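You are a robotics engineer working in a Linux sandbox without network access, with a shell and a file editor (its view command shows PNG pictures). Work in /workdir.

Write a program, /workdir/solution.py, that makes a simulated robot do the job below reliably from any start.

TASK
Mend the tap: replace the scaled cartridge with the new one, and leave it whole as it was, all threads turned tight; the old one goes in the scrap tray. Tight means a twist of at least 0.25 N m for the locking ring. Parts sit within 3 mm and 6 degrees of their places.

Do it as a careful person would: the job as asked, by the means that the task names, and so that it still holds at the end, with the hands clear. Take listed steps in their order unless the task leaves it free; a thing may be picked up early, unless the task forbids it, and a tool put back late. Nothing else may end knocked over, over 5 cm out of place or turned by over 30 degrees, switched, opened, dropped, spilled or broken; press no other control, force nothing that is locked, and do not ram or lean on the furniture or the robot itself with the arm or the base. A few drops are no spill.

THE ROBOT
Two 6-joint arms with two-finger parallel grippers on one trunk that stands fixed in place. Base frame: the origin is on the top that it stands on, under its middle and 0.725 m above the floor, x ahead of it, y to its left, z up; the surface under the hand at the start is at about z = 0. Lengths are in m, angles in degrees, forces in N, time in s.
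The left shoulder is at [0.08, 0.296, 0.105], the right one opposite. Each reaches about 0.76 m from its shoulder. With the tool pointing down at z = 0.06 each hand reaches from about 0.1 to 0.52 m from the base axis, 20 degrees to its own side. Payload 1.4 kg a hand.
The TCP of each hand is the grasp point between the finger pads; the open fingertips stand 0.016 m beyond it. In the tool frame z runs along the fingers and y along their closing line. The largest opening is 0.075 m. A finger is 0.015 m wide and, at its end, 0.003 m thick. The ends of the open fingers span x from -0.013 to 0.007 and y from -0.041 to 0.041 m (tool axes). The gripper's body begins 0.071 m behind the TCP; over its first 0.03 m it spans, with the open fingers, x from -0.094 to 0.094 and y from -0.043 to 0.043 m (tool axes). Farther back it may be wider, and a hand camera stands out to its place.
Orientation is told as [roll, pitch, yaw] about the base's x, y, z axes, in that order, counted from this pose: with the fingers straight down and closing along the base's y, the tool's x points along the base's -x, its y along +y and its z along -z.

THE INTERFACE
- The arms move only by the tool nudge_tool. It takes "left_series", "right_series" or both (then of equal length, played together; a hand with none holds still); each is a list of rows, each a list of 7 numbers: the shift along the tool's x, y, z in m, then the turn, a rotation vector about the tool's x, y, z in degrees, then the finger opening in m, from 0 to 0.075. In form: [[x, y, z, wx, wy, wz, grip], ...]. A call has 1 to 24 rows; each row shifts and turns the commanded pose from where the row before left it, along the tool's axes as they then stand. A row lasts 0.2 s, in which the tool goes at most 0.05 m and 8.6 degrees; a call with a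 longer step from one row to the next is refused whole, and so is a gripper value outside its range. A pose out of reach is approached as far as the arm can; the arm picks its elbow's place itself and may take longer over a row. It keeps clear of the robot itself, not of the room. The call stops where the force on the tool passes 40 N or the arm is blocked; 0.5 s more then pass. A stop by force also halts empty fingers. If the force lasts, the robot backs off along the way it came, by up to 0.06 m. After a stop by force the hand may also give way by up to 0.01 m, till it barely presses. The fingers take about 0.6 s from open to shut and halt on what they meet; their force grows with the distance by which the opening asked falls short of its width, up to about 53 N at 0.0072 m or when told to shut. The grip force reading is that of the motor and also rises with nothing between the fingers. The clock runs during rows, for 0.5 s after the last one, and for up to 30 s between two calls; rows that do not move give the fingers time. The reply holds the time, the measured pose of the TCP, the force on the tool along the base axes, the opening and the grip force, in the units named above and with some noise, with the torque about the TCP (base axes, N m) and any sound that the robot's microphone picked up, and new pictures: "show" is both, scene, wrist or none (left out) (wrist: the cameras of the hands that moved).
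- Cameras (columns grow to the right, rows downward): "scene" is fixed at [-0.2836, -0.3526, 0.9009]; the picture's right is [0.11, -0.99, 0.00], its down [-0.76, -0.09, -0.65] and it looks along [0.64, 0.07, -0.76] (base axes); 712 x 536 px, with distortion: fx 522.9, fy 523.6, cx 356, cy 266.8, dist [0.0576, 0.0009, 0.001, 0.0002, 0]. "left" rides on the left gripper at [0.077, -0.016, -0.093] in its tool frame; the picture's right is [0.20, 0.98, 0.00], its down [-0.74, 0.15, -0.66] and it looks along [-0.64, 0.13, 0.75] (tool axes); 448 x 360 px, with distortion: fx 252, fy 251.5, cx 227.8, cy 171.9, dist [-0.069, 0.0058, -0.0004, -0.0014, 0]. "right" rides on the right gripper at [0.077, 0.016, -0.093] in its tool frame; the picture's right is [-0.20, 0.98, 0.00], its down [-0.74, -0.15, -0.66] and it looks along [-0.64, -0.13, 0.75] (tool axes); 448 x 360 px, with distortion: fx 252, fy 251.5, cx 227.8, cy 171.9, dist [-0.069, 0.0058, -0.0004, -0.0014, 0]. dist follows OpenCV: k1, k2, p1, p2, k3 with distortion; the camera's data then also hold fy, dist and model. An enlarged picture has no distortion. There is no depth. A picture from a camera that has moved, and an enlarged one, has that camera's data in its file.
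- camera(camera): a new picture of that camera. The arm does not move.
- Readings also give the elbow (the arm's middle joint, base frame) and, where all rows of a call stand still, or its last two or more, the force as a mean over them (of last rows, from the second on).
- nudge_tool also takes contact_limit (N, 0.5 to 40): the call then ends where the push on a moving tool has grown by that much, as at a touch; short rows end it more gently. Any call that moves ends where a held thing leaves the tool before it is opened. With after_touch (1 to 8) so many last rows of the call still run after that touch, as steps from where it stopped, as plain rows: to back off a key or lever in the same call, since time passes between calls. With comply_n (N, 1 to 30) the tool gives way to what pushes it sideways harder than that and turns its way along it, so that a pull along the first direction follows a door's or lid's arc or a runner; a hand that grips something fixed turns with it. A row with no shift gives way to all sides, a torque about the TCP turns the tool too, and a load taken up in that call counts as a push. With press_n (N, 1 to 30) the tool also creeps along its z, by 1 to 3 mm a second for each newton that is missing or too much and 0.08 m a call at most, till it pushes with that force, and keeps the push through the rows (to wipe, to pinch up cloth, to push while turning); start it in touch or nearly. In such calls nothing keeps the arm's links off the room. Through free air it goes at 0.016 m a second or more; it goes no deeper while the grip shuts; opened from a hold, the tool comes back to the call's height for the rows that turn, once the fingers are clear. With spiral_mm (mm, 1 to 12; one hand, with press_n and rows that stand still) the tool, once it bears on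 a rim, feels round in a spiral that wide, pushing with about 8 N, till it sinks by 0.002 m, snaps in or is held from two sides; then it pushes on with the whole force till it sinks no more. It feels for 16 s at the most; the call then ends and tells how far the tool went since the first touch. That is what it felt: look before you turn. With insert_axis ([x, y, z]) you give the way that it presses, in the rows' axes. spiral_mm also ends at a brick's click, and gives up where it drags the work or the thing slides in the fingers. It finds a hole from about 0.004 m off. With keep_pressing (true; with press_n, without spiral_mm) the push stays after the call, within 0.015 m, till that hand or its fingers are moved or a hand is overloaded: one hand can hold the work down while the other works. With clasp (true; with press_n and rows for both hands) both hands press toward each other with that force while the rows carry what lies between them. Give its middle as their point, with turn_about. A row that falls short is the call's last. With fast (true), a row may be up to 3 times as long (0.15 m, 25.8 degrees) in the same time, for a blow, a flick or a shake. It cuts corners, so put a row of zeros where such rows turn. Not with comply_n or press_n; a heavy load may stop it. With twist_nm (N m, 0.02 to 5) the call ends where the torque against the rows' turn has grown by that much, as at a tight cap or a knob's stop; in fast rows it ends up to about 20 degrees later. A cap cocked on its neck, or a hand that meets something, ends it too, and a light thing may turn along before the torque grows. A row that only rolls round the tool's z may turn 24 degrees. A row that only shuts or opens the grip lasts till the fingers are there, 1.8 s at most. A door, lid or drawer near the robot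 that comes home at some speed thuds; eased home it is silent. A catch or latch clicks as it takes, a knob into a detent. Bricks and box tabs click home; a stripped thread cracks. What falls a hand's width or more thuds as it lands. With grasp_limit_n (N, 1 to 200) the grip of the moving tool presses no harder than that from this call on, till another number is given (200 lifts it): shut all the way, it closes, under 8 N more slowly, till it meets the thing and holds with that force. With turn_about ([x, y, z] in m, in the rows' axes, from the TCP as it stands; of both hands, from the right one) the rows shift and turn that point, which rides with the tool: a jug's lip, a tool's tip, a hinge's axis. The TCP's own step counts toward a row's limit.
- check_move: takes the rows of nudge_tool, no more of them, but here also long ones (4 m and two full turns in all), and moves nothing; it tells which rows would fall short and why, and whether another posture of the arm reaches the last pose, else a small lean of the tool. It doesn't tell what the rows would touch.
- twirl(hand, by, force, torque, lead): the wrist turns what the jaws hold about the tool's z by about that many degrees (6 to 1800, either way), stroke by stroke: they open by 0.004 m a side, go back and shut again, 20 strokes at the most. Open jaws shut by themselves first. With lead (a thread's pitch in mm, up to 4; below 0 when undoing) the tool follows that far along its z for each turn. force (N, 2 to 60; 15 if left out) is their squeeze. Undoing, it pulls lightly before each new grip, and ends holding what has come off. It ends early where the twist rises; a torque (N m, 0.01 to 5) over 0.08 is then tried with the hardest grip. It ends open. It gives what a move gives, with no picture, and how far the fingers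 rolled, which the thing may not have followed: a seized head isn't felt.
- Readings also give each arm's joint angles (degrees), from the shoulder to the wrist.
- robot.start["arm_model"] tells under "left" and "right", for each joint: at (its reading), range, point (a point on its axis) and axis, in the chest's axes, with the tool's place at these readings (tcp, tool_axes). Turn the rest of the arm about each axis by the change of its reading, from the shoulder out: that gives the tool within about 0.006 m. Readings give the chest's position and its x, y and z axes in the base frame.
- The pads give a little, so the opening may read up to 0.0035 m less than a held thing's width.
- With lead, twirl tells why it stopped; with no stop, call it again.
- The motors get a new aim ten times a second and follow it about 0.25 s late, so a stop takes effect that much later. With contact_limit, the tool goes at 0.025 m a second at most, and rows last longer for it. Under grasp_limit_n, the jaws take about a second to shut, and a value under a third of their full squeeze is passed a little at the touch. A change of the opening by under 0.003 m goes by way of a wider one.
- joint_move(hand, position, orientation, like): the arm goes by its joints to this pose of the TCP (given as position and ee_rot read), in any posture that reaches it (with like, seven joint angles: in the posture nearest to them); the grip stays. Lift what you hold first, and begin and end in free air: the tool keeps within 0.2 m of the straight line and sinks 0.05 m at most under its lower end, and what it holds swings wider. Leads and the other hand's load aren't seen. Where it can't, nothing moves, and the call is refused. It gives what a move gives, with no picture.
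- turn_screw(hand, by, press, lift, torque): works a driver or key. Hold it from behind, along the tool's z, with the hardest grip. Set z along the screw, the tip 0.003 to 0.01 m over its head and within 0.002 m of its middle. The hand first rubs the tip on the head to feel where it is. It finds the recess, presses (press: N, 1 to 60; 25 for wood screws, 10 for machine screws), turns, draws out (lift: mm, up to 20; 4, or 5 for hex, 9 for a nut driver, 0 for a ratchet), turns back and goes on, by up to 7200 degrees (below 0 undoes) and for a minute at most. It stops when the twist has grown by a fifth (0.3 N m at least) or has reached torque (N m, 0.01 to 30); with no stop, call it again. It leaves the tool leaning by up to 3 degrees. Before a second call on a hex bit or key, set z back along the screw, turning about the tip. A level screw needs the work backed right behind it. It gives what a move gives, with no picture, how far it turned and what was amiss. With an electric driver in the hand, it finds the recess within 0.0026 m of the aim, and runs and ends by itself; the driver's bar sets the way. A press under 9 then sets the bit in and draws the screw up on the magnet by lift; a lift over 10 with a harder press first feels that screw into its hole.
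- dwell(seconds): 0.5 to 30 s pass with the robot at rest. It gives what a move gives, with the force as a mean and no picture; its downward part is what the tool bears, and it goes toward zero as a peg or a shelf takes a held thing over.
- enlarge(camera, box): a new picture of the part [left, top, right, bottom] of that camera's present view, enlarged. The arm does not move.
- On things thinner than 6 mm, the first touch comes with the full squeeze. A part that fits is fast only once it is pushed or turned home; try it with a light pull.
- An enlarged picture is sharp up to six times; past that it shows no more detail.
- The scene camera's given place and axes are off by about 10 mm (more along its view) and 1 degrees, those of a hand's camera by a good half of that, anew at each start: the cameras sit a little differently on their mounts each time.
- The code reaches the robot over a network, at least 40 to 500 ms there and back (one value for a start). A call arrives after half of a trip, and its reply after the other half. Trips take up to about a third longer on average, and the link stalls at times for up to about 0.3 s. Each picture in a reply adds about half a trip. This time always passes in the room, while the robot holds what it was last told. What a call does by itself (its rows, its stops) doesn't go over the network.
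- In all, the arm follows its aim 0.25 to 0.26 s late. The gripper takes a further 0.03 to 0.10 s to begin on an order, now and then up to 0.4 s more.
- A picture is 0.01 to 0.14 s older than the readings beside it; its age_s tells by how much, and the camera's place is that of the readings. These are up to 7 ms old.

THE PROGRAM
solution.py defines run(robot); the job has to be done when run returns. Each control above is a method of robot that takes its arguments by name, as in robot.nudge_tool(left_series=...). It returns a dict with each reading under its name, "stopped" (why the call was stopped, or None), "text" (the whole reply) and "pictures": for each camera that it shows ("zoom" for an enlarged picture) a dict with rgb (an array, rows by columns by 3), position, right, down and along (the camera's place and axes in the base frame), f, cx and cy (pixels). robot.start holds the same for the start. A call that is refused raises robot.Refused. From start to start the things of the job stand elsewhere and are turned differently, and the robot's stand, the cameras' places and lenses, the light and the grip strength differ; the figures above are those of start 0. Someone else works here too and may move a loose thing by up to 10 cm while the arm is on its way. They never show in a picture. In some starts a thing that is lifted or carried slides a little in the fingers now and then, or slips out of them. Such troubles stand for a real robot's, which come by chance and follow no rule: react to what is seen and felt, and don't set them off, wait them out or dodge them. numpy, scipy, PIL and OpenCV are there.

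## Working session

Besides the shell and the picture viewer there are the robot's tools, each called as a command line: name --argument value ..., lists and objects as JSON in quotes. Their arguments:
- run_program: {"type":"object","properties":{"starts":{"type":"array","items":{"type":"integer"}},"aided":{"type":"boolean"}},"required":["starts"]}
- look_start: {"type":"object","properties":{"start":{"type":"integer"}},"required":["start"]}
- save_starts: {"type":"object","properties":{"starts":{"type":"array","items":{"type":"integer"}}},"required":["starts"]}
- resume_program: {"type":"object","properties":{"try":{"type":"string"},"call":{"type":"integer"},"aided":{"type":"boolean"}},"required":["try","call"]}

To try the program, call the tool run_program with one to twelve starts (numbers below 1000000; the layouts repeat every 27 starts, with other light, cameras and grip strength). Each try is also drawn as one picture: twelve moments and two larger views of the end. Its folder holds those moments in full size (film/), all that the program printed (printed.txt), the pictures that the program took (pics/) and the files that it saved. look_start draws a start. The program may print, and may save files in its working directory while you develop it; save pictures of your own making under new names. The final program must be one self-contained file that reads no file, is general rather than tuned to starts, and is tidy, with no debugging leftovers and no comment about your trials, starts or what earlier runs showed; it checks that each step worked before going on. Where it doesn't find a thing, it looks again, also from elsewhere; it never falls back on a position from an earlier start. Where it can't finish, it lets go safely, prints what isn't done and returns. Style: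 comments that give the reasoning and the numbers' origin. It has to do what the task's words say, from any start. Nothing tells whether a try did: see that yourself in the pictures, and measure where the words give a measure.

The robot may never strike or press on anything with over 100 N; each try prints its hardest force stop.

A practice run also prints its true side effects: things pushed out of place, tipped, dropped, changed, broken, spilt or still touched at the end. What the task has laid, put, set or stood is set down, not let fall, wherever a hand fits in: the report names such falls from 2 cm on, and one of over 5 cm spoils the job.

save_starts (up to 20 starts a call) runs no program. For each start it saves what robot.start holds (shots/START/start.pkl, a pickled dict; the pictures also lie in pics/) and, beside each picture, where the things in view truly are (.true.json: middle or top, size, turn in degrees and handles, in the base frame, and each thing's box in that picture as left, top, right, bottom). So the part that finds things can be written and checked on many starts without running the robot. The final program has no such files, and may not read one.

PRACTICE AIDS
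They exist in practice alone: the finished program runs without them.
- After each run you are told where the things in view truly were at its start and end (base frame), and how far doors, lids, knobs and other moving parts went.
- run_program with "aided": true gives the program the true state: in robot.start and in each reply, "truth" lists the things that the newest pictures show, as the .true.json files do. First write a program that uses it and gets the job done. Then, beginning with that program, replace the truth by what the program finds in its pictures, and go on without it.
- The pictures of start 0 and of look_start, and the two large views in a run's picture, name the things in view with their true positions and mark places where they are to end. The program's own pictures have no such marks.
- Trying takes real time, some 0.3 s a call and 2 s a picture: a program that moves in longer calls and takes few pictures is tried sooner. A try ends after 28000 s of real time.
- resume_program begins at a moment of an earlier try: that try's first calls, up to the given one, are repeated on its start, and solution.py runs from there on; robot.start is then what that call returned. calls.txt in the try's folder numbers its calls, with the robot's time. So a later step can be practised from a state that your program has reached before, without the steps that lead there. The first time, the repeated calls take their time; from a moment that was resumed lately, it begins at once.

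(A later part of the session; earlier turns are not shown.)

```bash
cd /workdir; ls dev; wc -l dev/*.py; cat dev/build.sh; cat dev/s1_base.py
```

```text
build.sh
e1.py
e2.py
e3.py
e4.py
e5.py
e6.py
e7.py
e8.py
ex.py
finger.pkl
hook.py
kin.py
layouts.py
lg.sh
lib.py
mont.py
mv.py
old
s1_base.py
s2_fit.py
s3_arm.py
s4_job.py
sl.sh
state9.pkl
t1.py
t2.py
t3.py
t4.py
t5.py
t6.py
t7.py
t8.py
vis.py
vw.py
    15 dev/e1.py
    21 dev/e2.py
    21 dev/e3.py
    16 dev/e4.py
    30 dev/e5.py
    18 dev/e6.py
    18 dev/e7.py
    21 dev/e8.py
    41 dev/ex.py
    73 dev/hook.py
    31 dev/kin.py
    29 dev/layouts.py
    65 dev/lib.py
    11 dev/mont.py
    55 dev/mv.py
   211 dev/s1_base.py
   417 dev/s2_fit.py
   246 dev/s3_arm.py
   503 dev/s4_job.py
    13 dev/t1.py
    15 dev/t2.py
    19 dev/t3.py
    14 dev/t4.py
    65 dev/t5.py
    39 dev/t6.py
    14 dev/t7.py
    75 dev/t8.py
   194 dev/vis.py
    20 dev/vw.py
  2310 total
#!/bin/bash
cd /workdir; cat dev/s1_base.py dev/s2_fit.py dev/s3_arm.py dev/s4_job.py > solution.py
[ "$1" = final ] || cat dev/hook.py >> solution.py
python3 -m py_compile solution.py && rm -rf __pycache__ && wc -l solution.py
"""Mend a mixer tap: strip it, scrap the scaled cartridge, fit the new one and rebuild it.

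The order is the leaflet's: handle, cover dome, locking ring and cartridge come off, and go
back the other way round. The arm nearest to the tap does the work; the other one only
passes on what the first cannot reach.

The arm's readings are wrong by millimetres and degrees, but they are steady. So nothing is
aimed by them alone: a hand's camera measures both the held part and its seat, and the hand
moves by the difference. Poses are 4 x 4 matrices in the base frame, lengths are in metres
and angles in degrees. The sizes of the parts were measured from enlarged pictures.
"""
import cv2
import numpy as np
from numpy.linalg import inv as inverse
from scipy import ndimage
from scipy.spatial.transform import Rotation

MM = 0.001
UP = np.array([0.0, 0.0, 1.0])
HANGING = np.diag([-1.0, 1.0, -1.0])  # the tool's axes at roll = pitch = yaw = 0


class Trouble(Exception):
    """A step has gone wrong."""


# ---------------------------------------------------------------------------- geometry

def frame(axes=np.eye(3), at=(0, 0, 0)):
    pose = np.eye(4)
    pose[:3, :3], pose[:3, 3] = axes, at
    return pose


def shift(x=0.0, y=0.0, z=0.0):
    return frame(at=(x, y, z))


def turn(x=0.0, y=0.0, z=0.0):
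    """The pose of a turn by this rotation vector."""
    return frame(Rotation.from_rotvec([x, y, z], degrees=True).as_matrix())


def apply(pose, points):
    return np.asarray(points) @ pose[:3, :3].T + pose[:3, 3]


def place(pose):
    return pose[:3, 3]


def angles(pose):
    """The rotation vector of a pose."""
    return Rotation.from_matrix(pose[:3, :3]).as_rotvec(degrees=True)


def length(vector):
    return np.linalg.norm(vector, axis=-1)


def unit(vector):
    return vector / length(vector)[..., None]


def apart(a, b):
    """The distance between points as seen from above."""
    return length(np.asarray(a)[..., :2] - np.asarray(b)[..., :2])


def heading(vector):
    return np.degrees(np.arctan2(vector[1], vector[0]))


def tilt(pose):
    return np.degrees(np.arccos(np.clip(pose[2, 2], -1, 1)))


def compass(count):
    """Level unit vectors, evenly spread."""
    angle = np.arange(count) * 2 * np.pi / count
    return np.stack([np.cos(angle), np.sin(angle), 0 * angle], 1)


def lattice(spans, cell):
    """Offsets that fill a box of these half sizes."""
    steps = [np.arange(-round(span / cell), round(span / cell) + 1) * cell for span in spans]
    return np.stack(np.meshgrid(*steps, indexing="ij"), -1).reshape(-1, 3)


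def grid(centre, half, cell, z=0.0):
    """A square of points on a level plane: x grows with the row and y with the column."""
    steps = np.arange(-round(half / cell), round(half / cell) + 1) * cell
    return np.stack(np.meshgrid(centre[0] + steps, centre[1] + steps, [z], indexing="ij"), -1)[:, :, 0]


# ---------------------------------------------------------------------------- pictures

def sample(image, pixels):
    pixels = pixels.astype(np.float32)
    return cv2.remap(image, pixels[..., 0], pixels[..., 1], cv2.INTER_LINEAR, borderMode=cv2.BORDER_REPLICATE)


class View:
    """A picture with the pose and the lens of its camera."""

    def __init__(self, picture, correction=np.eye(4), wood=None):
        self.rgb = picture["rgb"].astype(np.float32)
        self.size = np.array(self.rgb.shape[1::-1])
        self.focal = np.array([picture["f"], picture.get("fy", picture["f"])])
        self.centre = np.array([picture["cx"], picture["cy"]])
        self.dist = np.array(picture.get("dist", np.zeros(5)), float)
        axes = np.array([picture["right"], picture["down"], picture["along"]]).T
        self.pose = frame(Rotation.from_matrix(axes).as_matrix(), picture["position"]) @ correction
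        self.hidden = np.zeros(self.rgb.shape[:2], np.uint8)
        # Logarithms of red and blue over green do not change with brightness, and a colour
        # cast only adds to them. Taking off the table's own values removes the cast.
        red, green, blue = np.moveaxis(cv2.GaussianBlur(self.rgb, (0, 0), 0.7) + 4, -1, 0)
        tint = np.stack([np.log(red / green), np.log(blue / green)], -1)
        self.wood = self.wood_tint(tint) if wood is None else wood
        self.tint = tint - self.wood
        self.fields = {}

    @staticmethod
    def wood_tint(tint):
        """Under a neutral light the table's tint is about (0.23, -0.27); casts add up to 0.12."""
        usual = np.array([0.23, -0.27], np.float32)
        near = tint[length(tint - usual) < 0.17]
        if len(near) < 500:
            return usual
        warmth = near[:, 0] - near[:, 1]  # the floor can be in that range too, but it is paler
        return np.median(near[warmth > np.percentile(warmth, 80) - 0.1], 0)

    @property
    def eye(self):
        return place(self.pose)

    def pixels(self, points):
        local = apply(inverse(self.pose), points)
        flat = local[..., :2] / np.maximum(local[..., 2:], 1e-3)
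        if self.dist.any():
            (x, y), (k1, k2, p1, p2, k3) = np.moveaxis(flat, -1, 0), self.dist
            r2 = np.minimum(x * x + y * y, 4)  # far outside the picture the lens model folds back
            k = 1 + r2 * (k1 + r2 * (k2 + r2 * k3))
            flat = np.stack([x * k + 2 * p1 * x * y + p2 * (r2 + 2 * x * x),
                             y * k + p1 * (r2 + 2 * y * y) + 2 * p2 * x * y], -1)
        return flat * self.focal + self.centre

    def scale(self, point):
        """Pixels per metre at a point."""
        return self.focal[0] / max(apply(inverse(self.pose), point)[2], 0.02)

    def shows(self, pixels, margin=0):
        inside = np.all((pixels >= margin) & (pixels <= self.size - 1 - margin), -1)
        column, row = np.moveaxis(np.clip(pixels, 0, self.size - 1).round().astype(int), -1, 0)
        return inside & (self.hidden[row, column] == 0)

    def hide(self, points):
        """Rule out what lies within the outline of these points, and a millimetre round it."""
        outline = cv2.convexHull(np.clip(self.pixels(points), -9999, 9999).round().astype(np.int32))
        cv2.fillPoly(self.hidden, [outline], 1)
        cv2.polylines(self.hidden, [outline], True, 1, int(2 * MM * self.scale(points.mean(0))) + 3)

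    def colour(self, name):
        """How surely, from 0 to 1, each pixel has this colour.

        Against the table's, the tint of the plate is (-0.48, 0.53), of the new cartridge
        (-0.62, 0.64), of white or grey (-0.23, 0.27), of the tray (0.75, 0.1) and of brass
        (0, -0.6). Each ramp lies between its colour and the nearest other one.
        """
        u, v = np.moveaxis(self.tint, -1, 0)
        ramp = {"wood": lambda: (0.17 - np.hypot(u, v - 0.02)) / 0.05,
                "blue": lambda: ((v - u) / 2 - 0.38) / 0.07,
                "red": lambda: np.minimum(u - 0.17, v + 0.15) / 0.08,
                "brass": lambda: (-0.2 - v) / 0.1}[name]()
        return np.clip(ramp, 0, 1).astype(np.float32)

    def from_above(self, image, points):
        """The values of an image at a grid of points; 0 where the picture does not show them."""
        pixels = self.pixels(points)
        return sample(image, pixels) * self.shows(pixels)

    def contrast(self, kind):
        """An image that rises where an edge of this kind is crossed outward."""
        red, green, blue = np.moveaxis(self.rgb, -1, 0)
        return {"blue": lambda: red - blue,
                "not blue": lambda: blue - red,
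                "red": lambda: (green + blue) / 2 - red,
                "brass": lambda: blue - (red + green) / 2,
                "dark": lambda: self.rgb.mean(2),
                "bright": lambda: -self.rgb.mean(2),
                "any": lambda: self.rgb / np.float32(3 ** 0.5)}[kind]()

    def edge_field(self, kind, blur):
        """Vectors of about unit length that cross the edges of this kind, smeared over some pixels.

        Edges of either sense have their angle doubled, which makes both senses alike. Wood and
        noise, with slopes of under 3 grey levels a pixel, hardly count.
        """
        if (kind, blur) not in self.fields:
            image = np.atleast_3d(self.contrast(kind))
            dx, dy = (ndimage.gaussian_filter(image, (1, 1, 0), order=order) for order in ((0, 1, 0), (1, 0, 0)))
            power = (dx * dx + dy * dy).sum(2) + 3 ** 2
            if kind == "any":
                field = np.dstack([(dx * dx - dy * dy).sum(2) / power, 2 * (dx * dy).sum(2) / power])
            else:
                field = np.dstack([dx, dy]) / np.sqrt(power)[..., None]
            field[self.hidden > 0] = 0
            field = cv2.GaussianBlur(field, (0, 0), blur) * np.float32(np.hypot(1, blur / 1.5))
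            field[[0, -1]] = field[:, [0, -1]] = 0  # so that it is zero outside the picture too
            self.fields[kind, blur] = field
        return self.fields[kind, blur]
```

```bash
cd /workdir; cat dev/s2_fit.py
```

```text
# ---------------------------------------------------------------------------- outlines
# An outline is a function of the camera's place, in the thing's own frame, and gives a list
# of Edges. Its sizes are in millimetres.

class Edges:
    """Points on an edge, with the edge's direction and its outward side at each."""

    def __init__(self, points, along, outward, kind, seen=True):
        self.points, self.kind = points, kind
        self.along = np.broadcast_to(along, points.shape)
        self.outward = np.broadcast_to(outward, points.shape)
        self.seen = np.broadcast_to(seen, len(points)).copy()


def corner(eye, points, out, face, kind, bevel=0.0, sharp=False):
    """Where an upright wall meets a level face that looks up (1) or down (-1).

    A sharp corner shows if either of the two is in sight. Any other one shows only against
    the background, where the rays graze it.
    """
    along, diagonal = np.cross(UP, out), out + face * UP
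    rays = eye - points + bevel * diagonal
    normals = unit(np.cross(rays, along))
    normals *= np.sign((normals * diagonal).sum(1))[:, None]
    wall, lid = (rays * out).sum(1) > 0, rays[:, 2] * face > 0
    return Edges(eye - rays + bevel * normals, along, normals, kind, wall | lid if sharp else wall ^ lid)


def side(eye, start, end, low, high, bevel, kind, count):
    """The upper and the lower edge of a slab's side, which runs anticlockwise from start to end."""
    points = np.linspace([*start, 0], [*end, 0], count + 2)[1:-1]
    out = np.cross(unit(points[-1] - points[0]), UP)
    return [corner(eye, points + UP * z, out, face, kind, bevel) for z, face in ((low, -1), (high, 1))]


def rim(eye, radius, z, face, kind, count, bevel=0.0, sharp=False, at=(0, 0)):
    """The upper (1) or lower (-1) rim of an upright cylinder."""
    out = compass(count)
    return corner(eye, out * radius + [*at, z], out, face, kind, bevel, sharp)


def circle(eye, radius, z, face, kind, count, at=(0, 0)):
    """A circle on a level face: a hole, a dot or the foot of a neck."""
    out = compass(count)
    return Edges(out * radius + [*at, z], np.cross(UP, out), out, kind, (eye[2] - z) * face > 0)


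def flanks(eye, radius, low, high, kind, count):
    """The two straight edges of an upright cylinder."""
    distance = length(eye[:2])
    angle = np.arctan2(eye[1], eye[0]) + np.arccos(min(1, radius / distance)) * np.repeat([-1, 1], count)
    out = np.stack([np.cos(angle), np.sin(angle), 0 * angle], 1)
    heights = np.tile(np.linspace(low, high, count), 2)
    return Edges(out * radius + np.outer(heights, UP), UP, out, kind, distance > radius)


def behind_post(edges, eye, radius, low, high):
    """Mark as unseen what an upright cylinder on the axis hides."""
    for edge in edges:
        points, ray = edge.points, eye - edge.points
        span = np.sort((np.array([low, high]) - points[:, 2:]) / (ray[:, 2:] + 1e-9), 1)
        first, last = np.maximum(span[:, 0], 0), np.minimum(span[:, 1], 1)
        nearest = -(points[:, :2] * ray[:, :2]).sum(1) / (length(ray[:, :2]) ** 2 + 1e-9)
        gap = length((points + np.clip(nearest, first, last)[:, None] * ray)[:, :2])
        edge.seen &= (first >= last) | (gap > radius)
    return edges


def behind_box(edges, eye, low, high):
    """Mark as unseen what a box with these corners hides."""
    for edge in edges:
        span = np.sort((np.array([low, high])[:, None] - edge.points) / (eye - edge.points + 1e-9), 0)
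        edge.seen &= np.maximum(span[0].max(1), 0) >= np.minimum(span[1].min(1), 1)
    return edges


def raised(outline, eye, z):
    """The edges of a thing whose foot is at this height."""
    edges = outline(eye - UP * z)
    for edge in edges:
        edge.points = edge.points + UP * z
    return edges


def stem_outline(eye):
    return [flanks(eye, 4.42, 48, 63, "any", 6), rim(eye, 4.42, 65.8, 1, "any", 16, 2.5)]


def neck_outline(eye):
    neck = [rim(eye, 12, 46, 1, "bright", 32, 1.1), flanks(eye, 12, 41, 44, "bright", 2)]
    return behind_post(neck, eye, 5.5, 46.1, 67) + behind_post(stem_outline(eye), eye, 11.5, 36, 45.5)


def cartridge_outline(eye, body, collar, foot):
    edges = [rim(eye, 17.5, foot, -1, body, 48), flanks(eye, 17.5, 9, 33, body, 10),
             rim(eye, 17.5, 35.4, 1, body, 48, 1.1), circle(eye, 12, 35.4, 1, collar, 32)]
    behind_post(behind_post(edges, eye, 11.9, 35.5, 47), eye, 5.5, 46, 67)
    return edges + behind_post(neck_outline(eye), eye, 17.5, 0, 35)


def new_cartridge_outline(eye):
    return cartridge_outline(eye, "blue", "not blue", 7.35)  # the blue begins over a white foot


def old_cartridge_outline(eye):
    return cartridge_outline(eye, "any", "bright", 0)


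def ring_outline(eye):
    return [rim(eye, 25, 26, 1, "any", 64, sharp=True), rim(eye, 25, 0, -1, "any", 64, sharp=True),
            flanks(eye, 25, 2, 23, "any", 6), circle(eye, 13, 26, 1, "any", 40), circle(eye, 21.5, 0, -1, "any", 40)]


def dome_outline(eye):
    return [rim(eye, 28.5, 33.15, 1, "any", 64, 4.15), rim(eye, 28.5, 0, -1, "any", 64, sharp=True),
            flanks(eye, 28.5, 2, 29, "any", 6), circle(eye, 12.96, 35.4, 1, "any", 40), circle(eye, 26, 0, -1, "any", 40)]


def handle_outline(eye):
    """The hub, the lever along -y, and the blue and the red dot on it."""
    hub = [rim(eye, 21.35, 24.8, 1, "any", 64, 1.5), rim(eye, 22, 0, -1, "any", 32, sharp=True)]
    edges = behind_box(hub, eye, (-13, -79, 16), (13, -14, 26))
    corners = [(-10.8, -26), (-10.8, -77.85), (10.8, -77.85), (10.8, -26)]
    for start, end, count in zip(corners, corners[1:], (14, 6, 14)):
        edges += behind_post(side(eye, start, end, 17.3, 25.5, 3, "any", count), eye, 22, 0, 25)
    return edges + [circle(eye, 3, 25.9, 1, kind, 16, (x, -62.85)) for x, kind in ((5, "blue"), (-5, "red"))]


def plate_outline(eye):
    """The blue plate, its two lugs along x and their bolts, as far as the tap's body leaves them in view."""
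    edges = []
    for sign in (1, -1):
        for start, end, top, count in (((45, -45), (45, -14), 6, 10), ((45, 14), (45, 45), 6, 10),
                                       ((45, 45), (-45, 45), 6, 30), ((49, -12.15), (67.45, -12.15), 3.8, 7),
                                       ((67.45, -12.15), (67.45, 12.15), 3.8, 8), ((67.45, 12.15), (49, 12.15), 3.8, 7)):
            edges += side(eye, sign * np.array(start), sign * np.array(end), 0, top, 1.3, "blue", count)
        edges.append(rim(eye, 4.5, 6.8, 1, "bright", 12, at=(sign * 57.3, 0)))
    behind_box(edges, eye, (-43, -43, 0), (43, 43, 6))
    behind_box(edges, eye, (-19, -103, 18), (19, 0, 54))  # the spout
    return behind_post(edges, eye, 32, 0, 62)


# One finger, going round from its inner root over the tip to its outer root; y counts from the pad.
FINGER = np.array([[-26.2, 0.4, -10.5], [-5.1, -0.1, 13.4], [5.6, 0.2, 14.2],
                   [6.5, 2.6, 13.9], [6.6, 7.5, -13.5], [6.7, 19.9, -43.6]])


def fingers_outline(eye, opening):
    edges = []
    for sign in (-1, 1):
        corners = (FINGER + [0, opening / MM / 2, 0]) * [1, sign, 1]
        for start, end, count in zip(corners, corners[1:], (14, 5, 2, 10, 10)):
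            points, along = np.linspace(start, end, count + 2)[1:-1], unit(end - start)
            edges.append(Edges(points, along, unit(-sign * np.cross(points - eye, along)), "dark"))
    return edges


def finger_points(opening):
    """The corners of the two fingers up to their roots, in the tool's frame."""
    corners = np.vstack([FINGER, [[7, 35, -70], [-40, 0, -45]]]) * MM + [0, opening / 2, 0]
    return corners, corners * [1, -1, 1]


# ---------------------------------------------------------------------------- fitting

def project(view, outline, pose):
    """For each kind of edge: its points that are in sight, their pixels and their outward normals."""
    edges = outline(apply(inverse(pose), view.eye) / MM)
    for kind in sorted({edge.kind for edge in edges if edge.seen.any()}):
        points, along, outward = (MM * np.concatenate([getattr(edge, name)[edge.seen] for edge in edges
                                                       if edge.kind == kind])
                                  for name in ("points", "along", "outward"))
        pixels, ahead, outside = (view.pixels(apply(pose, points + 0.1 * step)) for step in (0, along, outward))
        normals = unit(ahead - pixels + 1e-9)[:, ::-1] * [1, -1]
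        yield kind, points, pixels, normals * np.sign((normals * (outside - pixels)).sum(1))[:, None]


def nearest_rise(image, pixels, normals, reach):
    """How far along each normal the image rises most, near ones preferred, and how steeply."""
    steps = np.arange(-np.ceil(reach) - 4, np.ceil(reach) + 5)
    lines = pixels[:, None] + steps[None, :, None] * normals[:, None]
    across = (normals[:, ::-1] * [1, -1])[:, None]
    profile = sum(sample(image, lines + k * across) for k in (-1.5, 0, 1.5)) / 3
    slope = ndimage.gaussian_filter1d(profile, 1.0, axis=1, order=1)
    if slope.ndim == 3:
        slope = length(slope)
    merit = slope * np.exp(-0.5 * (steps / (1.2 * reach)) ** 2) * (np.abs(steps) <= reach)
    merit *= slope >= ndimage.maximum_filter1d(slope, 3, axis=1)
    line, best = np.arange(len(pixels)), np.clip(np.argmax(merit, 1), 1, len(steps) - 2)
    before, peak, after = (slope[line, best + k] for k in (-1, 0, 1))
    between = np.clip(0.5 * (before - after) / np.minimum(before - 2 * peak + after, -1e-6), -1, 1)
    return steps[best] + between, merit[line, best]


def slide(view, outline, pose, offsets, cell):
    """How well an outline matches the picture at the best of these offsets, and its pose there."""
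    blur = max(1, round(0.6 * cell * view.scale(place(pose))))
    score, count = np.zeros(len(offsets)), 0
    for kind, points, pixels, normals in project(view, outline, pose):
        if kind == "any":
            x, y = normals.T
            normals = np.stack([x * x - y * y, 2 * x * y], 1)
        field = sample(view.edge_field(kind, blur), view.pixels(apply(pose, points) + offsets[:, None]))
        score += np.minimum((field * normals).sum(2), 1).sum(1)
        count += len(points)
    return score.max() / np.sqrt(count + 1), shift(*offsets[np.argmax(score)]) @ pose


def fit(view, outline, guess, play, reach=0.005, pivot=None):
    """Move an outline onto the edges in a picture.

    play is how far the guess may be off along and about the axes of the pivot (its own, if
    none is given). Returns the pose, and which share and number of the points in sight lie
    on an edge of the picture.
    """
    pivot = guess if pivot is None else pivot
    play, change = np.array(play, float), np.zeros(6)
    scale = view.scale(place(guess))

    def posed(change):
        step = change * play
        return pivot @ shift(*step[:3]) @ turn(*step[3:]) @ inverse(pivot) @ guess

    def misses(change):
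        return ((view.pixels(apply(posed(change), points)) - targets) * normals).sum(1)

    for search in np.clip(np.geomspace(reach, 0.0007, 6) * scale, 1.5, 60):
        found = []
        for kind, points, pixels, normals in project(view, outline, posed(change)):
            offset, slope = nearest_rise(view.contrast(kind), pixels, normals, search)
            # The cameras' grain gives slopes of up to 1.5 grey levels a pixel.
            weight = np.clip((slope - 1.5) / 3, 0, 1)
            keep = view.shows(pixels, 3)
            found.append([item[keep] for item in (points, pixels + offset[:, None] * normals, normals, weight)])
        points, targets, normals, weights = (np.concatenate(item) for item in zip(*found))
        if len(points) < 12:
            return guess, 0.0, 0
        for tolerance in np.maximum(0.5, search * np.array([0.6, 0.6, 0.25, 0.25, 0.25])):
            miss = misses(change)
            slopes = np.stack([(misses(change + 1e-3 * axis) - miss) / 1e-3 for axis in np.eye(6)], 1)
            # Wrong edges fade out; neighbouring points err alike, so four count as one.
            weight = weights / (1 + (miss / tolerance) ** 2) ** 2 / tolerance ** 2 / 4
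            change -= np.linalg.solve(slopes.T @ (weight[:, None] * slopes) + np.eye(6),
                                      slopes.T @ (weight * miss) + change)
    matched = (np.abs(misses(change)) < max(0.7, 0.0003 * scale)) & (weights > 0)
    return posed(change), matched.mean(), matched.sum()


def seek(view, outline, guesses, spans, play, axes=np.eye(4), cell=0.002):
    """Slide each guess through a box with these axes, fit the four best, and return the best fit."""
    offsets = lattice(spans, cell) @ axes[:3, :3].T
    slid = sorted((slide(view, outline, guess, offsets, cell) for guess in guesses), key=lambda entry: -entry[0])
    return max((fit(view, outline, pose, play, 1.5 * cell) for _, pose in slid[:4]),
               key=lambda result: result[1] ** 2 * result[2])


# ---------------------------------------------------------------------------- the parts

class Part:
    """A part of the tap. Its frame is at the middle of its foot; sizes are given in millimetres.

    grip: the TCP's height over the foot, such that the fingertips, 16 mm lower, stay clear of
        the table and of the spout. seat: the foot's height on the tap. entry: the foot's
        height where the part begins to be guided. circles: radius and height of what shows
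        of it from above.
    """

    def __init__(self, name, outline, radius, height, grip, seat, entry, circles):
        self.name, self.outline = name, outline
        self.radius, self.height, self.grip = radius * MM, height * MM, grip * MM
        self.seat, self.entry, self.circles = seat * MM, entry * MM, np.array(circles) * MM

    def blocks(self):
        """Sets of points whose hulls together hold the part."""
        foot = compass(24) * self.radius
        if self in (OLD, NEW):
            return [np.vstack([foot, foot + UP * 0.036, foot * 0.25 + UP * self.height])]
        body = np.vstack([foot, foot + UP * self.height])
        lever = np.array([[x, y, z] for x in (-12, 12) for y in (-79, 0) for z in (16, 27)]) * MM
        return [body, lever] if self is HANDLE else [body]


CARTRIDGE = dict(radius=17.5, height=66, grip=39, seat=42, entry=62, circles=[(17.3, 35), (11.7, 45.5), (4, 65)])
OLD = Part("scaled cartridge", old_cartridge_outline, **CARTRIDGE)
NEW = Part("new cartridge", new_cartridge_outline, **CARTRIDGE)
RING = Part("locking ring", ring_outline, 25, 26, grip=22, seat=56, entry=67, circles=[(25, 26), (13, 26)])
DOME = Part("cover dome", dome_outline, 28.5, 36, grip=24, seat=52, entry=82, circles=[(28, 32), (13, 35.4)])
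HANDLE = Part("handle", handle_outline, 22, 27, grip=22, seat=89, entry=108, circles=[(21, 25)])


def tap_outline(stack, trusted=True):
    """The outline of the tap with these parts on it; the top one only hides, unless it is trusted."""
    def outline(eye):
        edges = plate_outline(eye)
        known = stack if trusted else stack[:-1]
        if DOME not in stack:
            edges.append(circle(eye, 28, 52, 1, "brass", 64))
            behind_post(edges, eye, 22, 53, 63)  # the thread
        if HANDLE in known:
            top = raised(handle_outline, eye, HANDLE.seat / MM)
        elif known and HANDLE not in stack:
            top = raised(stem_outline if RING in stack else neck_outline, eye, NEW.seat / MM)
        else:
            top = []
        for part in stack:
            behind_post(edges, eye, part.radius / MM + 2, part.seat / MM, (part.seat + part.height) / MM + 2)
        if HANDLE in stack:
            behind_box(edges, eye, (-14, -81, 104), (14, 0, 117))
        return edges + top
    return outline


# ---------------------------------------------------------------------------- searching

def peaks(score, spacing, least, count):
    """The cells of the highest local maxima."""
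    cells = np.argwhere((score >= ndimage.maximum_filter(score, spacing)) & (score > least))
    return [tuple(cell) for cell in sorted(cells, key=lambda cell: -score[tuple(cell)])[:count]]


TABLE_CELL = 0.005
TABLE = grid((0.25, 0), 0.85, TABLE_CELL)  # all that the arms can reach


def blue_spots(view):
    """Places on the table with something blue. The leaflet's drawings have no wood round them."""
    blue, wood = (view.from_above(view.colour(name), TABLE + UP * 0.01) for name in ("blue", "wood"))
    blue, wood = ndimage.gaussian_filter(blue, 2.0), ndimage.uniform_filter(wood, 25)
    return [TABLE[cell] for cell in peaks(blue * (wood > 0.15), 9, 0.12, 5)]


def guess_tap(view, near):
    """Where about this place the plate's shape best matches the blue; it may be half a turn off."""
    cell = 0.002
    area = grid(near, 0.16, cell, 0.005)
    image = view.from_above(view.colour("blue") - 0.5 * view.colour("wood"), area).astype(np.float32)
    spots = grid((0, 0), 0.084, cell).reshape(-1, 3)
    best = (-np.inf, None)
    for yaw in range(0, 360, 6):
        local = apply(turn(z=-yaw), spots) / MM
        x, y = np.abs(local[:, :2]).T
        outside = np.minimum(np.maximum(x - 45, y - 45), np.maximum(x - 67, y - 12))
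        # Chrome mirrors both blue and wood, so what lies behind the tap tells nothing.
        marks = [Edges(local + UP * 5, UP, UP, "blue", outside < 14)]
        eye = apply(turn(z=-yaw), view.eye - near) / MM
        behind_box(behind_post(marks, eye, 29, 0, 110), eye, (-15, -100, 20), (15, 0, 116))
        pattern = (np.where(outside < 0, 1, -0.5) * marks[0].seen).reshape(-1, int(len(spots) ** 0.5))
        score = cv2.matchTemplate(image, pattern.astype(np.float32), cv2.TM_CCORR) / np.abs(pattern).sum() ** 0.5
        row, column = np.array(np.unravel_index(np.argmax(score), score.shape)) + len(pattern) // 2
        if score.max() > best[0]:
            best = (score.max(), shift(*area[row, column, :2]) @ turn(z=yaw))
    return best[1]


def measure_tap(view, guess, stack):
    """Fit the tap to a rough guess. Returns its pose, or None if the picture does not bear it out."""
    plate = tap_outline(stack, False)
    guesses = [fit(view, plate, slide(view, plate, guess @ turn(z=flip), 0.015), [0.012] * 3 + [3, 3, 6], 0.007)[0]
               for flip in (0, 180)]
    pose, share, count = best_fit(view, tap_outline(stack), guesses, [0.004] * 3 + [1.5] * 3, 0.004)
    return pose if share > 0.5 and count > 50 else None


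def round_spots(view, part, near, half):
    """Places about this one where edges, of either sense, run round the part's circles."""
    cell, scores = 0.001, []
    heights = np.linspace(-0.012, 0.012, 5)  # the table's height, as the hand's camera sees it, errs so much
    x, y = np.moveaxis(grid((0, 0), 0.032, cell)[..., :2], -1, 0)
    for height in heights:
        score = 0
        for radius, z in part.circles:
            pixels = view.pixels(grid(near, half, cell, height + z))
            image = sample(view.rgb, pixels)
            dx, dy = (ndimage.gaussian_filter(image, (1, 1, 0), order=order) for order in ((1, 0, 0), (0, 1, 0)))
            # An edge's doubled angle is the same for both senses. The wood's grain, under
            # 4 grey levels a millimetre, hardly counts.
            weight = ndimage.minimum_filter(view.shows(pixels), 5) / ((dx * dx + dy * dy).sum(2) + 3 * 4 ** 2)
            band = np.exp(-0.5 * ((np.hypot(x, y) - radius) / 0.0007) ** 2)
            for field, wave in (((dx * dx - dy * dy).sum(2), np.cos), (2 * (dx * dy).sum(2), np.sin)):
                score = score + cv2.filter2D(field * weight, -1, band * wave(2 * np.arctan2(y, x)) / band.sum())
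        scores.append(score / len(part.circles))
    area, level = grid(near, half, cell), np.argmax(scores, 0)
    return [area[spot] + UP * heights[level[spot]] for spot in peaks(np.max(scores, 0), 15, 0.15, 4)]


def lever_yaw(view, pose):
    """The turn of a handle standing here: its lever covers the wood and bears the two dots."""
    yaws = np.arange(0, 360, 2)

    def seen(image, points):
        return view.from_above(image, np.array([apply(pose @ turn(z=yaw), points) for yaw in yaws]))

    lever = MM * np.array([[x, y, 26] for x in (-7, 0, 7) for y in range(-72, -25, 6)])
    blue, red = (seen(view.colour(name), MM * np.array([[x, y, 26] for y in range(-68, -56, 2)]))
                 for name, x in (("blue", 5), ("red", -5)))
    return yaws[np.argmax(seen(1 - view.colour("wood"), lever).mean(1) + (blue + red).max(1))]


def has_colour(view, part, pose):
    """Tell the parts of like shape apart: only the ring is brass and only the new cartridge blue."""
    radius, z = (0.015, 0.035) if part in (OLD, NEW) else (0.018, part.height)
    pixels = view.pixels(apply(pose, compass(24) * radius + UP * z))[None]
    name, owner = ("blue", NEW) if part in (OLD, NEW) else ("brass", RING)
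    return (sample(view.colour(name), pixels).mean() > 0.3) == (part is owner)


def find_tray(view):
    """The middle of the largest red patch on the table, and which share of the tray that is."""
    area = TABLE + UP * 0.015
    labels, count = ndimage.label(ndimage.binary_closing(view.from_above(view.colour("red"), area) > 0.5))
    if not count:
        return None, 0.0
    patch = area[labels == 1 + np.argmax(np.bincount(labels.ravel())[1:])][:, :2].astype(np.float32)
    middle, _, _ = cv2.minAreaRect(patch)
    return np.array([*middle, 0.0]), cv2.contourArea(cv2.convexHull(patch)) / (0.13 * 0.11)
```

```bash
cd /workdir; cat dev/s3_arm.py
```

```text
# ---------------------------------------------------------------------------- the robot

WIDE_OPEN = 0.075
HIGH = 0.165  # the TCP's height on the way: a held part passes 25 mm over whatever stands on the table


class Camera:
    """One of the robot's cameras."""

    def __init__(self, robot, name):
        self.robot, self.name = robot, name
        self.correction = np.eye(4)
        self.wide = View(robot.start["pictures"][name])

    def taken(self, picture, wood=None):
        return View(picture, self.correction, wood)

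    def look(self):
        self.wide = self.taken(self.robot.camera(camera=self.name)["pictures"][self.name])
        return self.wide

    def enlarge(self, box):
        picture = self.robot.enlarge(camera=self.name, box=[int(round(edge)) for edge in box])["pictures"]["zoom"]
        return self.taken(picture, self.wide.wood)

    def zoom(self, points):
        """An enlarged picture that holds these points, as far as the camera sees them."""
        size = self.wide.size
        pixels = np.clip(self.wide.pixels(points), 0, size)
        low, high = pixels.min(0), pixels.max(0)
        half = size / 2 * np.clip(((high - low) / size).max(), 1 / 6, 1)  # sharp up to six times
        middle = np.clip((low + high) / 2, half, size - half)
        return self.enlarge([*(middle - half), *(middle + half)])


class Arm(Camera):
    """An arm with its hand and the camera on it."""

    def __init__(self, robot, name):
        super().__init__(robot, name)
        self.reply = robot.start
        self.opening = WIDE_OPEN  # as ordered
        self.held = None          # the part between the fingers,
        self.hold = None          # and its pose in the tool's frame
        self.inward = 1 if name == "right" else -1  # the sense of a swing toward the other arm
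        self.read_pose()
        self.given_mount = inverse(self.pose) @ self.wide.pose
        self.calibrated = False
        model, joints = robot.start["arm_model"][name], [0, 1, 3, 4, 5, 6]  # the third one is a dummy
        chest = np.array(robot.start["chest position"])
        self.rest, self.limits = np.array(model["at"])[joints], np.array(model["range"])[joints]
        self.pivots, self.axes = np.array(model["point"])[joints] + chest, unit(np.array(model["axis"])[joints])
        self.rest_pose = frame(Rotation.from_matrix(np.array(model["tool_axes"]).T).as_matrix(), model["tcp"] + chest)
        self.base = self.pivots[0] * [1, 1, 0]

    # ---- seeing

    def read_pose(self):
        axes = Rotation.from_euler("xyz", self.reply[self.name + "_ee_rot"], degrees=True).as_matrix()
        self.pose = frame(axes @ HANGING, self.reply[self.name + "_position"])

    @property
    def width(self):
        return self.reply[self.name + "_opening"]

    def taken(self, picture, wood=None):
        view = super().taken(picture, wood)
        self.pose = view.pose @ inverse(self.given_mount @ self.correction)
        if self.calibrated:
            for finger in finger_points(self.width):
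                view.hide(apply(self.pose, finger))
        return view

    def zoom(self, points):
        self.wide.pose = self.pose @ self.given_mount @ self.correction
        return super().zoom(points)

    def mask_held(self, view):
        if self.held:
            for block in self.held.blocks():
                view.hide(apply(self.pose @ self.hold, block))
        return view

    def calibrate(self):
        """Find where the camera truly sits, some 6 mm off its given place, from the open fingers."""
        if self.calibrated:
            return
        view = self.enlarge([100, 90, 348, 290])  # where the fingers show
        view.pose = self.given_mount

        def outline(eye):
            return fingers_outline(eye, self.width)

        guesses = [slide(view, outline, shift(*view.pose[:3, 2] * depth), 0.016) for depth in np.arange(-4, 5) * 0.007]
        tool, share, _ = best_fit(view, outline, guesses, [0.006, 0.004, 0.006, 0.6, 0.6, 0.6], 0.004)
        if share > 0.75:
            self.correction = inverse(self.given_mount) @ inverse(tool) @ self.given_mount
            self.calibrated = True

    # ---- reach

    def reaches(self, pose):
        """Whether the joints can take this pose with 2 degrees to spare, by damped Newton steps."""
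        joints = self.rest.astype(float)
        joints[[0, 5]] = self.polar(pose)[[0, 5]] * [self.inward, -self.inward]  # the arms are mirror images
        for _ in range(30):
            chain, pivots, axes = np.eye(4), [], []
            for pivot, axis, angle in zip(self.pivots, self.axes, joints - self.rest):
                pivots.append(apply(chain, pivot))
                axes.append(chain[:3, :3] @ axis)
                chain = chain @ shift(*pivot) @ turn(*axis * angle) @ shift(*-pivot)
            tool = chain @ self.rest_pose
            error = np.r_[place(pose) - place(tool), 0.2 * np.radians(angles(pose @ inverse(tool)))]
            if length(error) < 1e-4:
                return bool(np.all((joints > self.limits[:, 0] + 2) & (joints < self.limits[:, 1] - 2)))
            slopes = np.hstack([np.cross(axes, place(tool) - pivots), 0.2 * np.array(axes)])
            step = np.degrees(np.linalg.solve(slopes @ slopes.T + 1e-5 * np.eye(6), slopes @ error))
            joints += step * min(1, 20 / np.abs(step).max())
        return False

    def polar(self, pose):
        """Bearing, radius and height from the arm's base; then outward lean, side lean and roll."""
        offset = place(pose) - self.base
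        bearing = heading(offset)
        axes = (turn(z=-bearing) @ pose)[:3, :3] @ HANGING
        pitch, lean, roll = Rotation.from_matrix(axes).as_euler("YXZ", degrees=True)
        return np.array([bearing, length(offset[:2]), offset[2], -pitch, lean, roll])

    def from_polar(self, bearing, radius, z, outward, lean=0.0, roll=0.0):
        return (shift(*self.base) @ turn(z=bearing) @ shift(radius, 0, z)
                @ turn(y=-outward) @ turn(x=lean) @ turn(z=roll) @ frame(HANGING))

    def leaned(self, pose, about=None):
        """The pose, leaned outward about a point as little as brings it in reach: pointing
        straight down, the hand gets no higher than 0.16 and no farther than 0.45."""
        about = place(pose) if about is None else about
        axis = np.cross(unit((place(pose) - self.base) * [1, 1, 0]), UP)
        for angle in [0, 1, 2, 3, *range(5, 60, 3)]:
            tried = shift(*about) @ turn(*axis * angle) @ shift(*-about) @ pose
            if self.reaches(tried):
                return tried
        return pose

    def above(self, pose):
        """The pose at the height of travel over another."""
        bearing, radius, z, outward, _, roll = self.polar(pose)
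        return self.leaned(self.from_polar(bearing, radius, max(z, HIGH), max(outward, 10), 0, roll))

    def route(self, start, goal):
        """Poses that lead up, in, round, out and down: a swing at over 0.25 could brush the leaflet."""
        first, last = self.polar(self.above(start)), self.polar(self.above(goal))
        stations = [self.polar(start), first, last, self.polar(goal)]
        if abs(last[0] - first[0]) > 15 or abs(last[5] - first[5]) > 40:
            radius = np.clip(min(first[1], last[1]), 0.18, 0.25)
            stations[2:2] = [np.array([end[0], radius, HIGH, 12, 0, end[5]]) for end in (first, last)]
        poses = []
        for a, b in zip(stations, stations[1:]):
            pace = (np.abs(b - a) / [8, 0.04, 0.04, 8, 8, 8]).max()
            pace = max(pace, abs(b[0] + b[5] - a[0] - a[5]) / 8)
            poses += [self.from_polar(*step) for step in np.linspace(a, b, int(pace + 0.9) + 1)[1:]]
        return poses

    def free(self, poses):
        """Whether the robot would let the hand follow these poses without meeting its own body."""
        kept = [pose for k, pose in enumerate(poses) if k % 3 == 0 or k >= len(poses) - 10][-24:]
        try:
            return "short" not in self.robot.check_move(**{self.name + "_series": self.rows(kept, 9, 999)})["text"]
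        except self.robot.Refused:
            return False

    # ---- moving

    def rows(self, poses, step, spin):
        """Rows that lead from the present pose through these, in steps of at most this size."""
        rows, now = [], self.pose
        for pose in poses:
            origin, change = now, inverse(now) @ pose
            count = max(1, int(np.ceil(max(length(place(change)) / step, length(angles(change)) / spin))))
            for share in np.arange(1, count + 1) / count:
                then = origin @ shift(*place(change) * share) @ turn(*angles(change) * share)
                rows.append(self.row(*place(inverse(now) @ then), *angles(inverse(now) @ then)))
                now = then
        return rows

    def row(self, x=0, y=0, z=0, wx=0, wy=0, wz=0):
        return [float(value) for value in (x, y, z, wx, wy, wz, self.opening)]

    def play(self, rows, **options):
        """Run rows. Returns whether a limit given among the options stopped them."""
        for first in range(0, len(rows), 24):
            self.reply = self.robot.nudge_tool(**{self.name + "_series": rows[first:first + 24]}, **options)
            self.read_pose()
            if self.held and self.width < 2 * self.held.radius - 0.006:  # the pads give 3.5 mm at most
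                raise Slipped(f"the {self.held.name} left the fingers")
            if self.reply["stopped"]:
                if "contact_limit" in options or "twist_nm" in options:
                    return True
                raise Trouble(f"the {self.name} hand was stopped: {self.reply['stopped']}")
        return False

    def move(self, poses, step=0.045, **options):
        return self.play(self.rows(poses, step, 8.5), **options)

    def settle(self, goal, tolerance=0.001, tries=3, step=0.02):
        """Go to a pose. Friction leaves the hand millimetres short, so order the rest anew."""
        for _ in range(tries):
            miss = inverse(self.pose) @ goal
            if length(place(miss)) < tolerance and length(angles(miss)) < 800 * tolerance:
                break
            self.move([goal], step)

    def travel(self, goal):
        self.move(self.route(self.pose, goal) or [goal])
        if length(place(self.pose) - place(goal)) > 0.025:
            self.move([goal])
        if length(place(self.pose) - place(goal)) > 0.025:
            raise Trouble(f"the {self.name} hand cannot get to where it is needed")

    def press(self, direction, depth, force):
        """Go along a direction until the hand stalls against something; whether it did."""
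        line, stalled = self.pose, False
        while not stalled and (place(self.pose) - place(line)) @ direction < depth:
            before = place(self.pose) @ direction
            ahead = before - place(line) @ direction + (force + 10) * MM  # the arm gives about 1 mm a newton
            self.move([shift(*direction * ahead) @ line], 0.004, contact_limit=force)
            # A stop alone proves nothing, for the joints' friction shows in the force too.
            stalled = place(self.pose) @ direction - before < 0.0012
        return stalled

    def open(self, opening):
        self.held, self.opening = None, min(opening, WIDE_OPEN)
        self.play([self.row()])

    def close(self, part, pose, force=30):
        """Shut the fingers on a part that stands at this pose."""
        hold = inverse(self.pose) @ pose
        self.opening = 0.0
        self.play([self.row()], grasp_limit_n=force)
        if abs(self.width - 2 * part.radius + 0.001) > 0.004:
            self.open(2 * part.radius + 0.016)
            raise Slipped(f"the fingers did not close on the {part.name}")
        # The pads put the part's axis midway between them and parallel to them.
        hold = turn(x=-np.degrees(np.arctan2(hold[1, 2], -hold[2, 2]))) @ hold
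        self.held, self.hold = part, shift(y=-hold[1, 3]) @ hold
```

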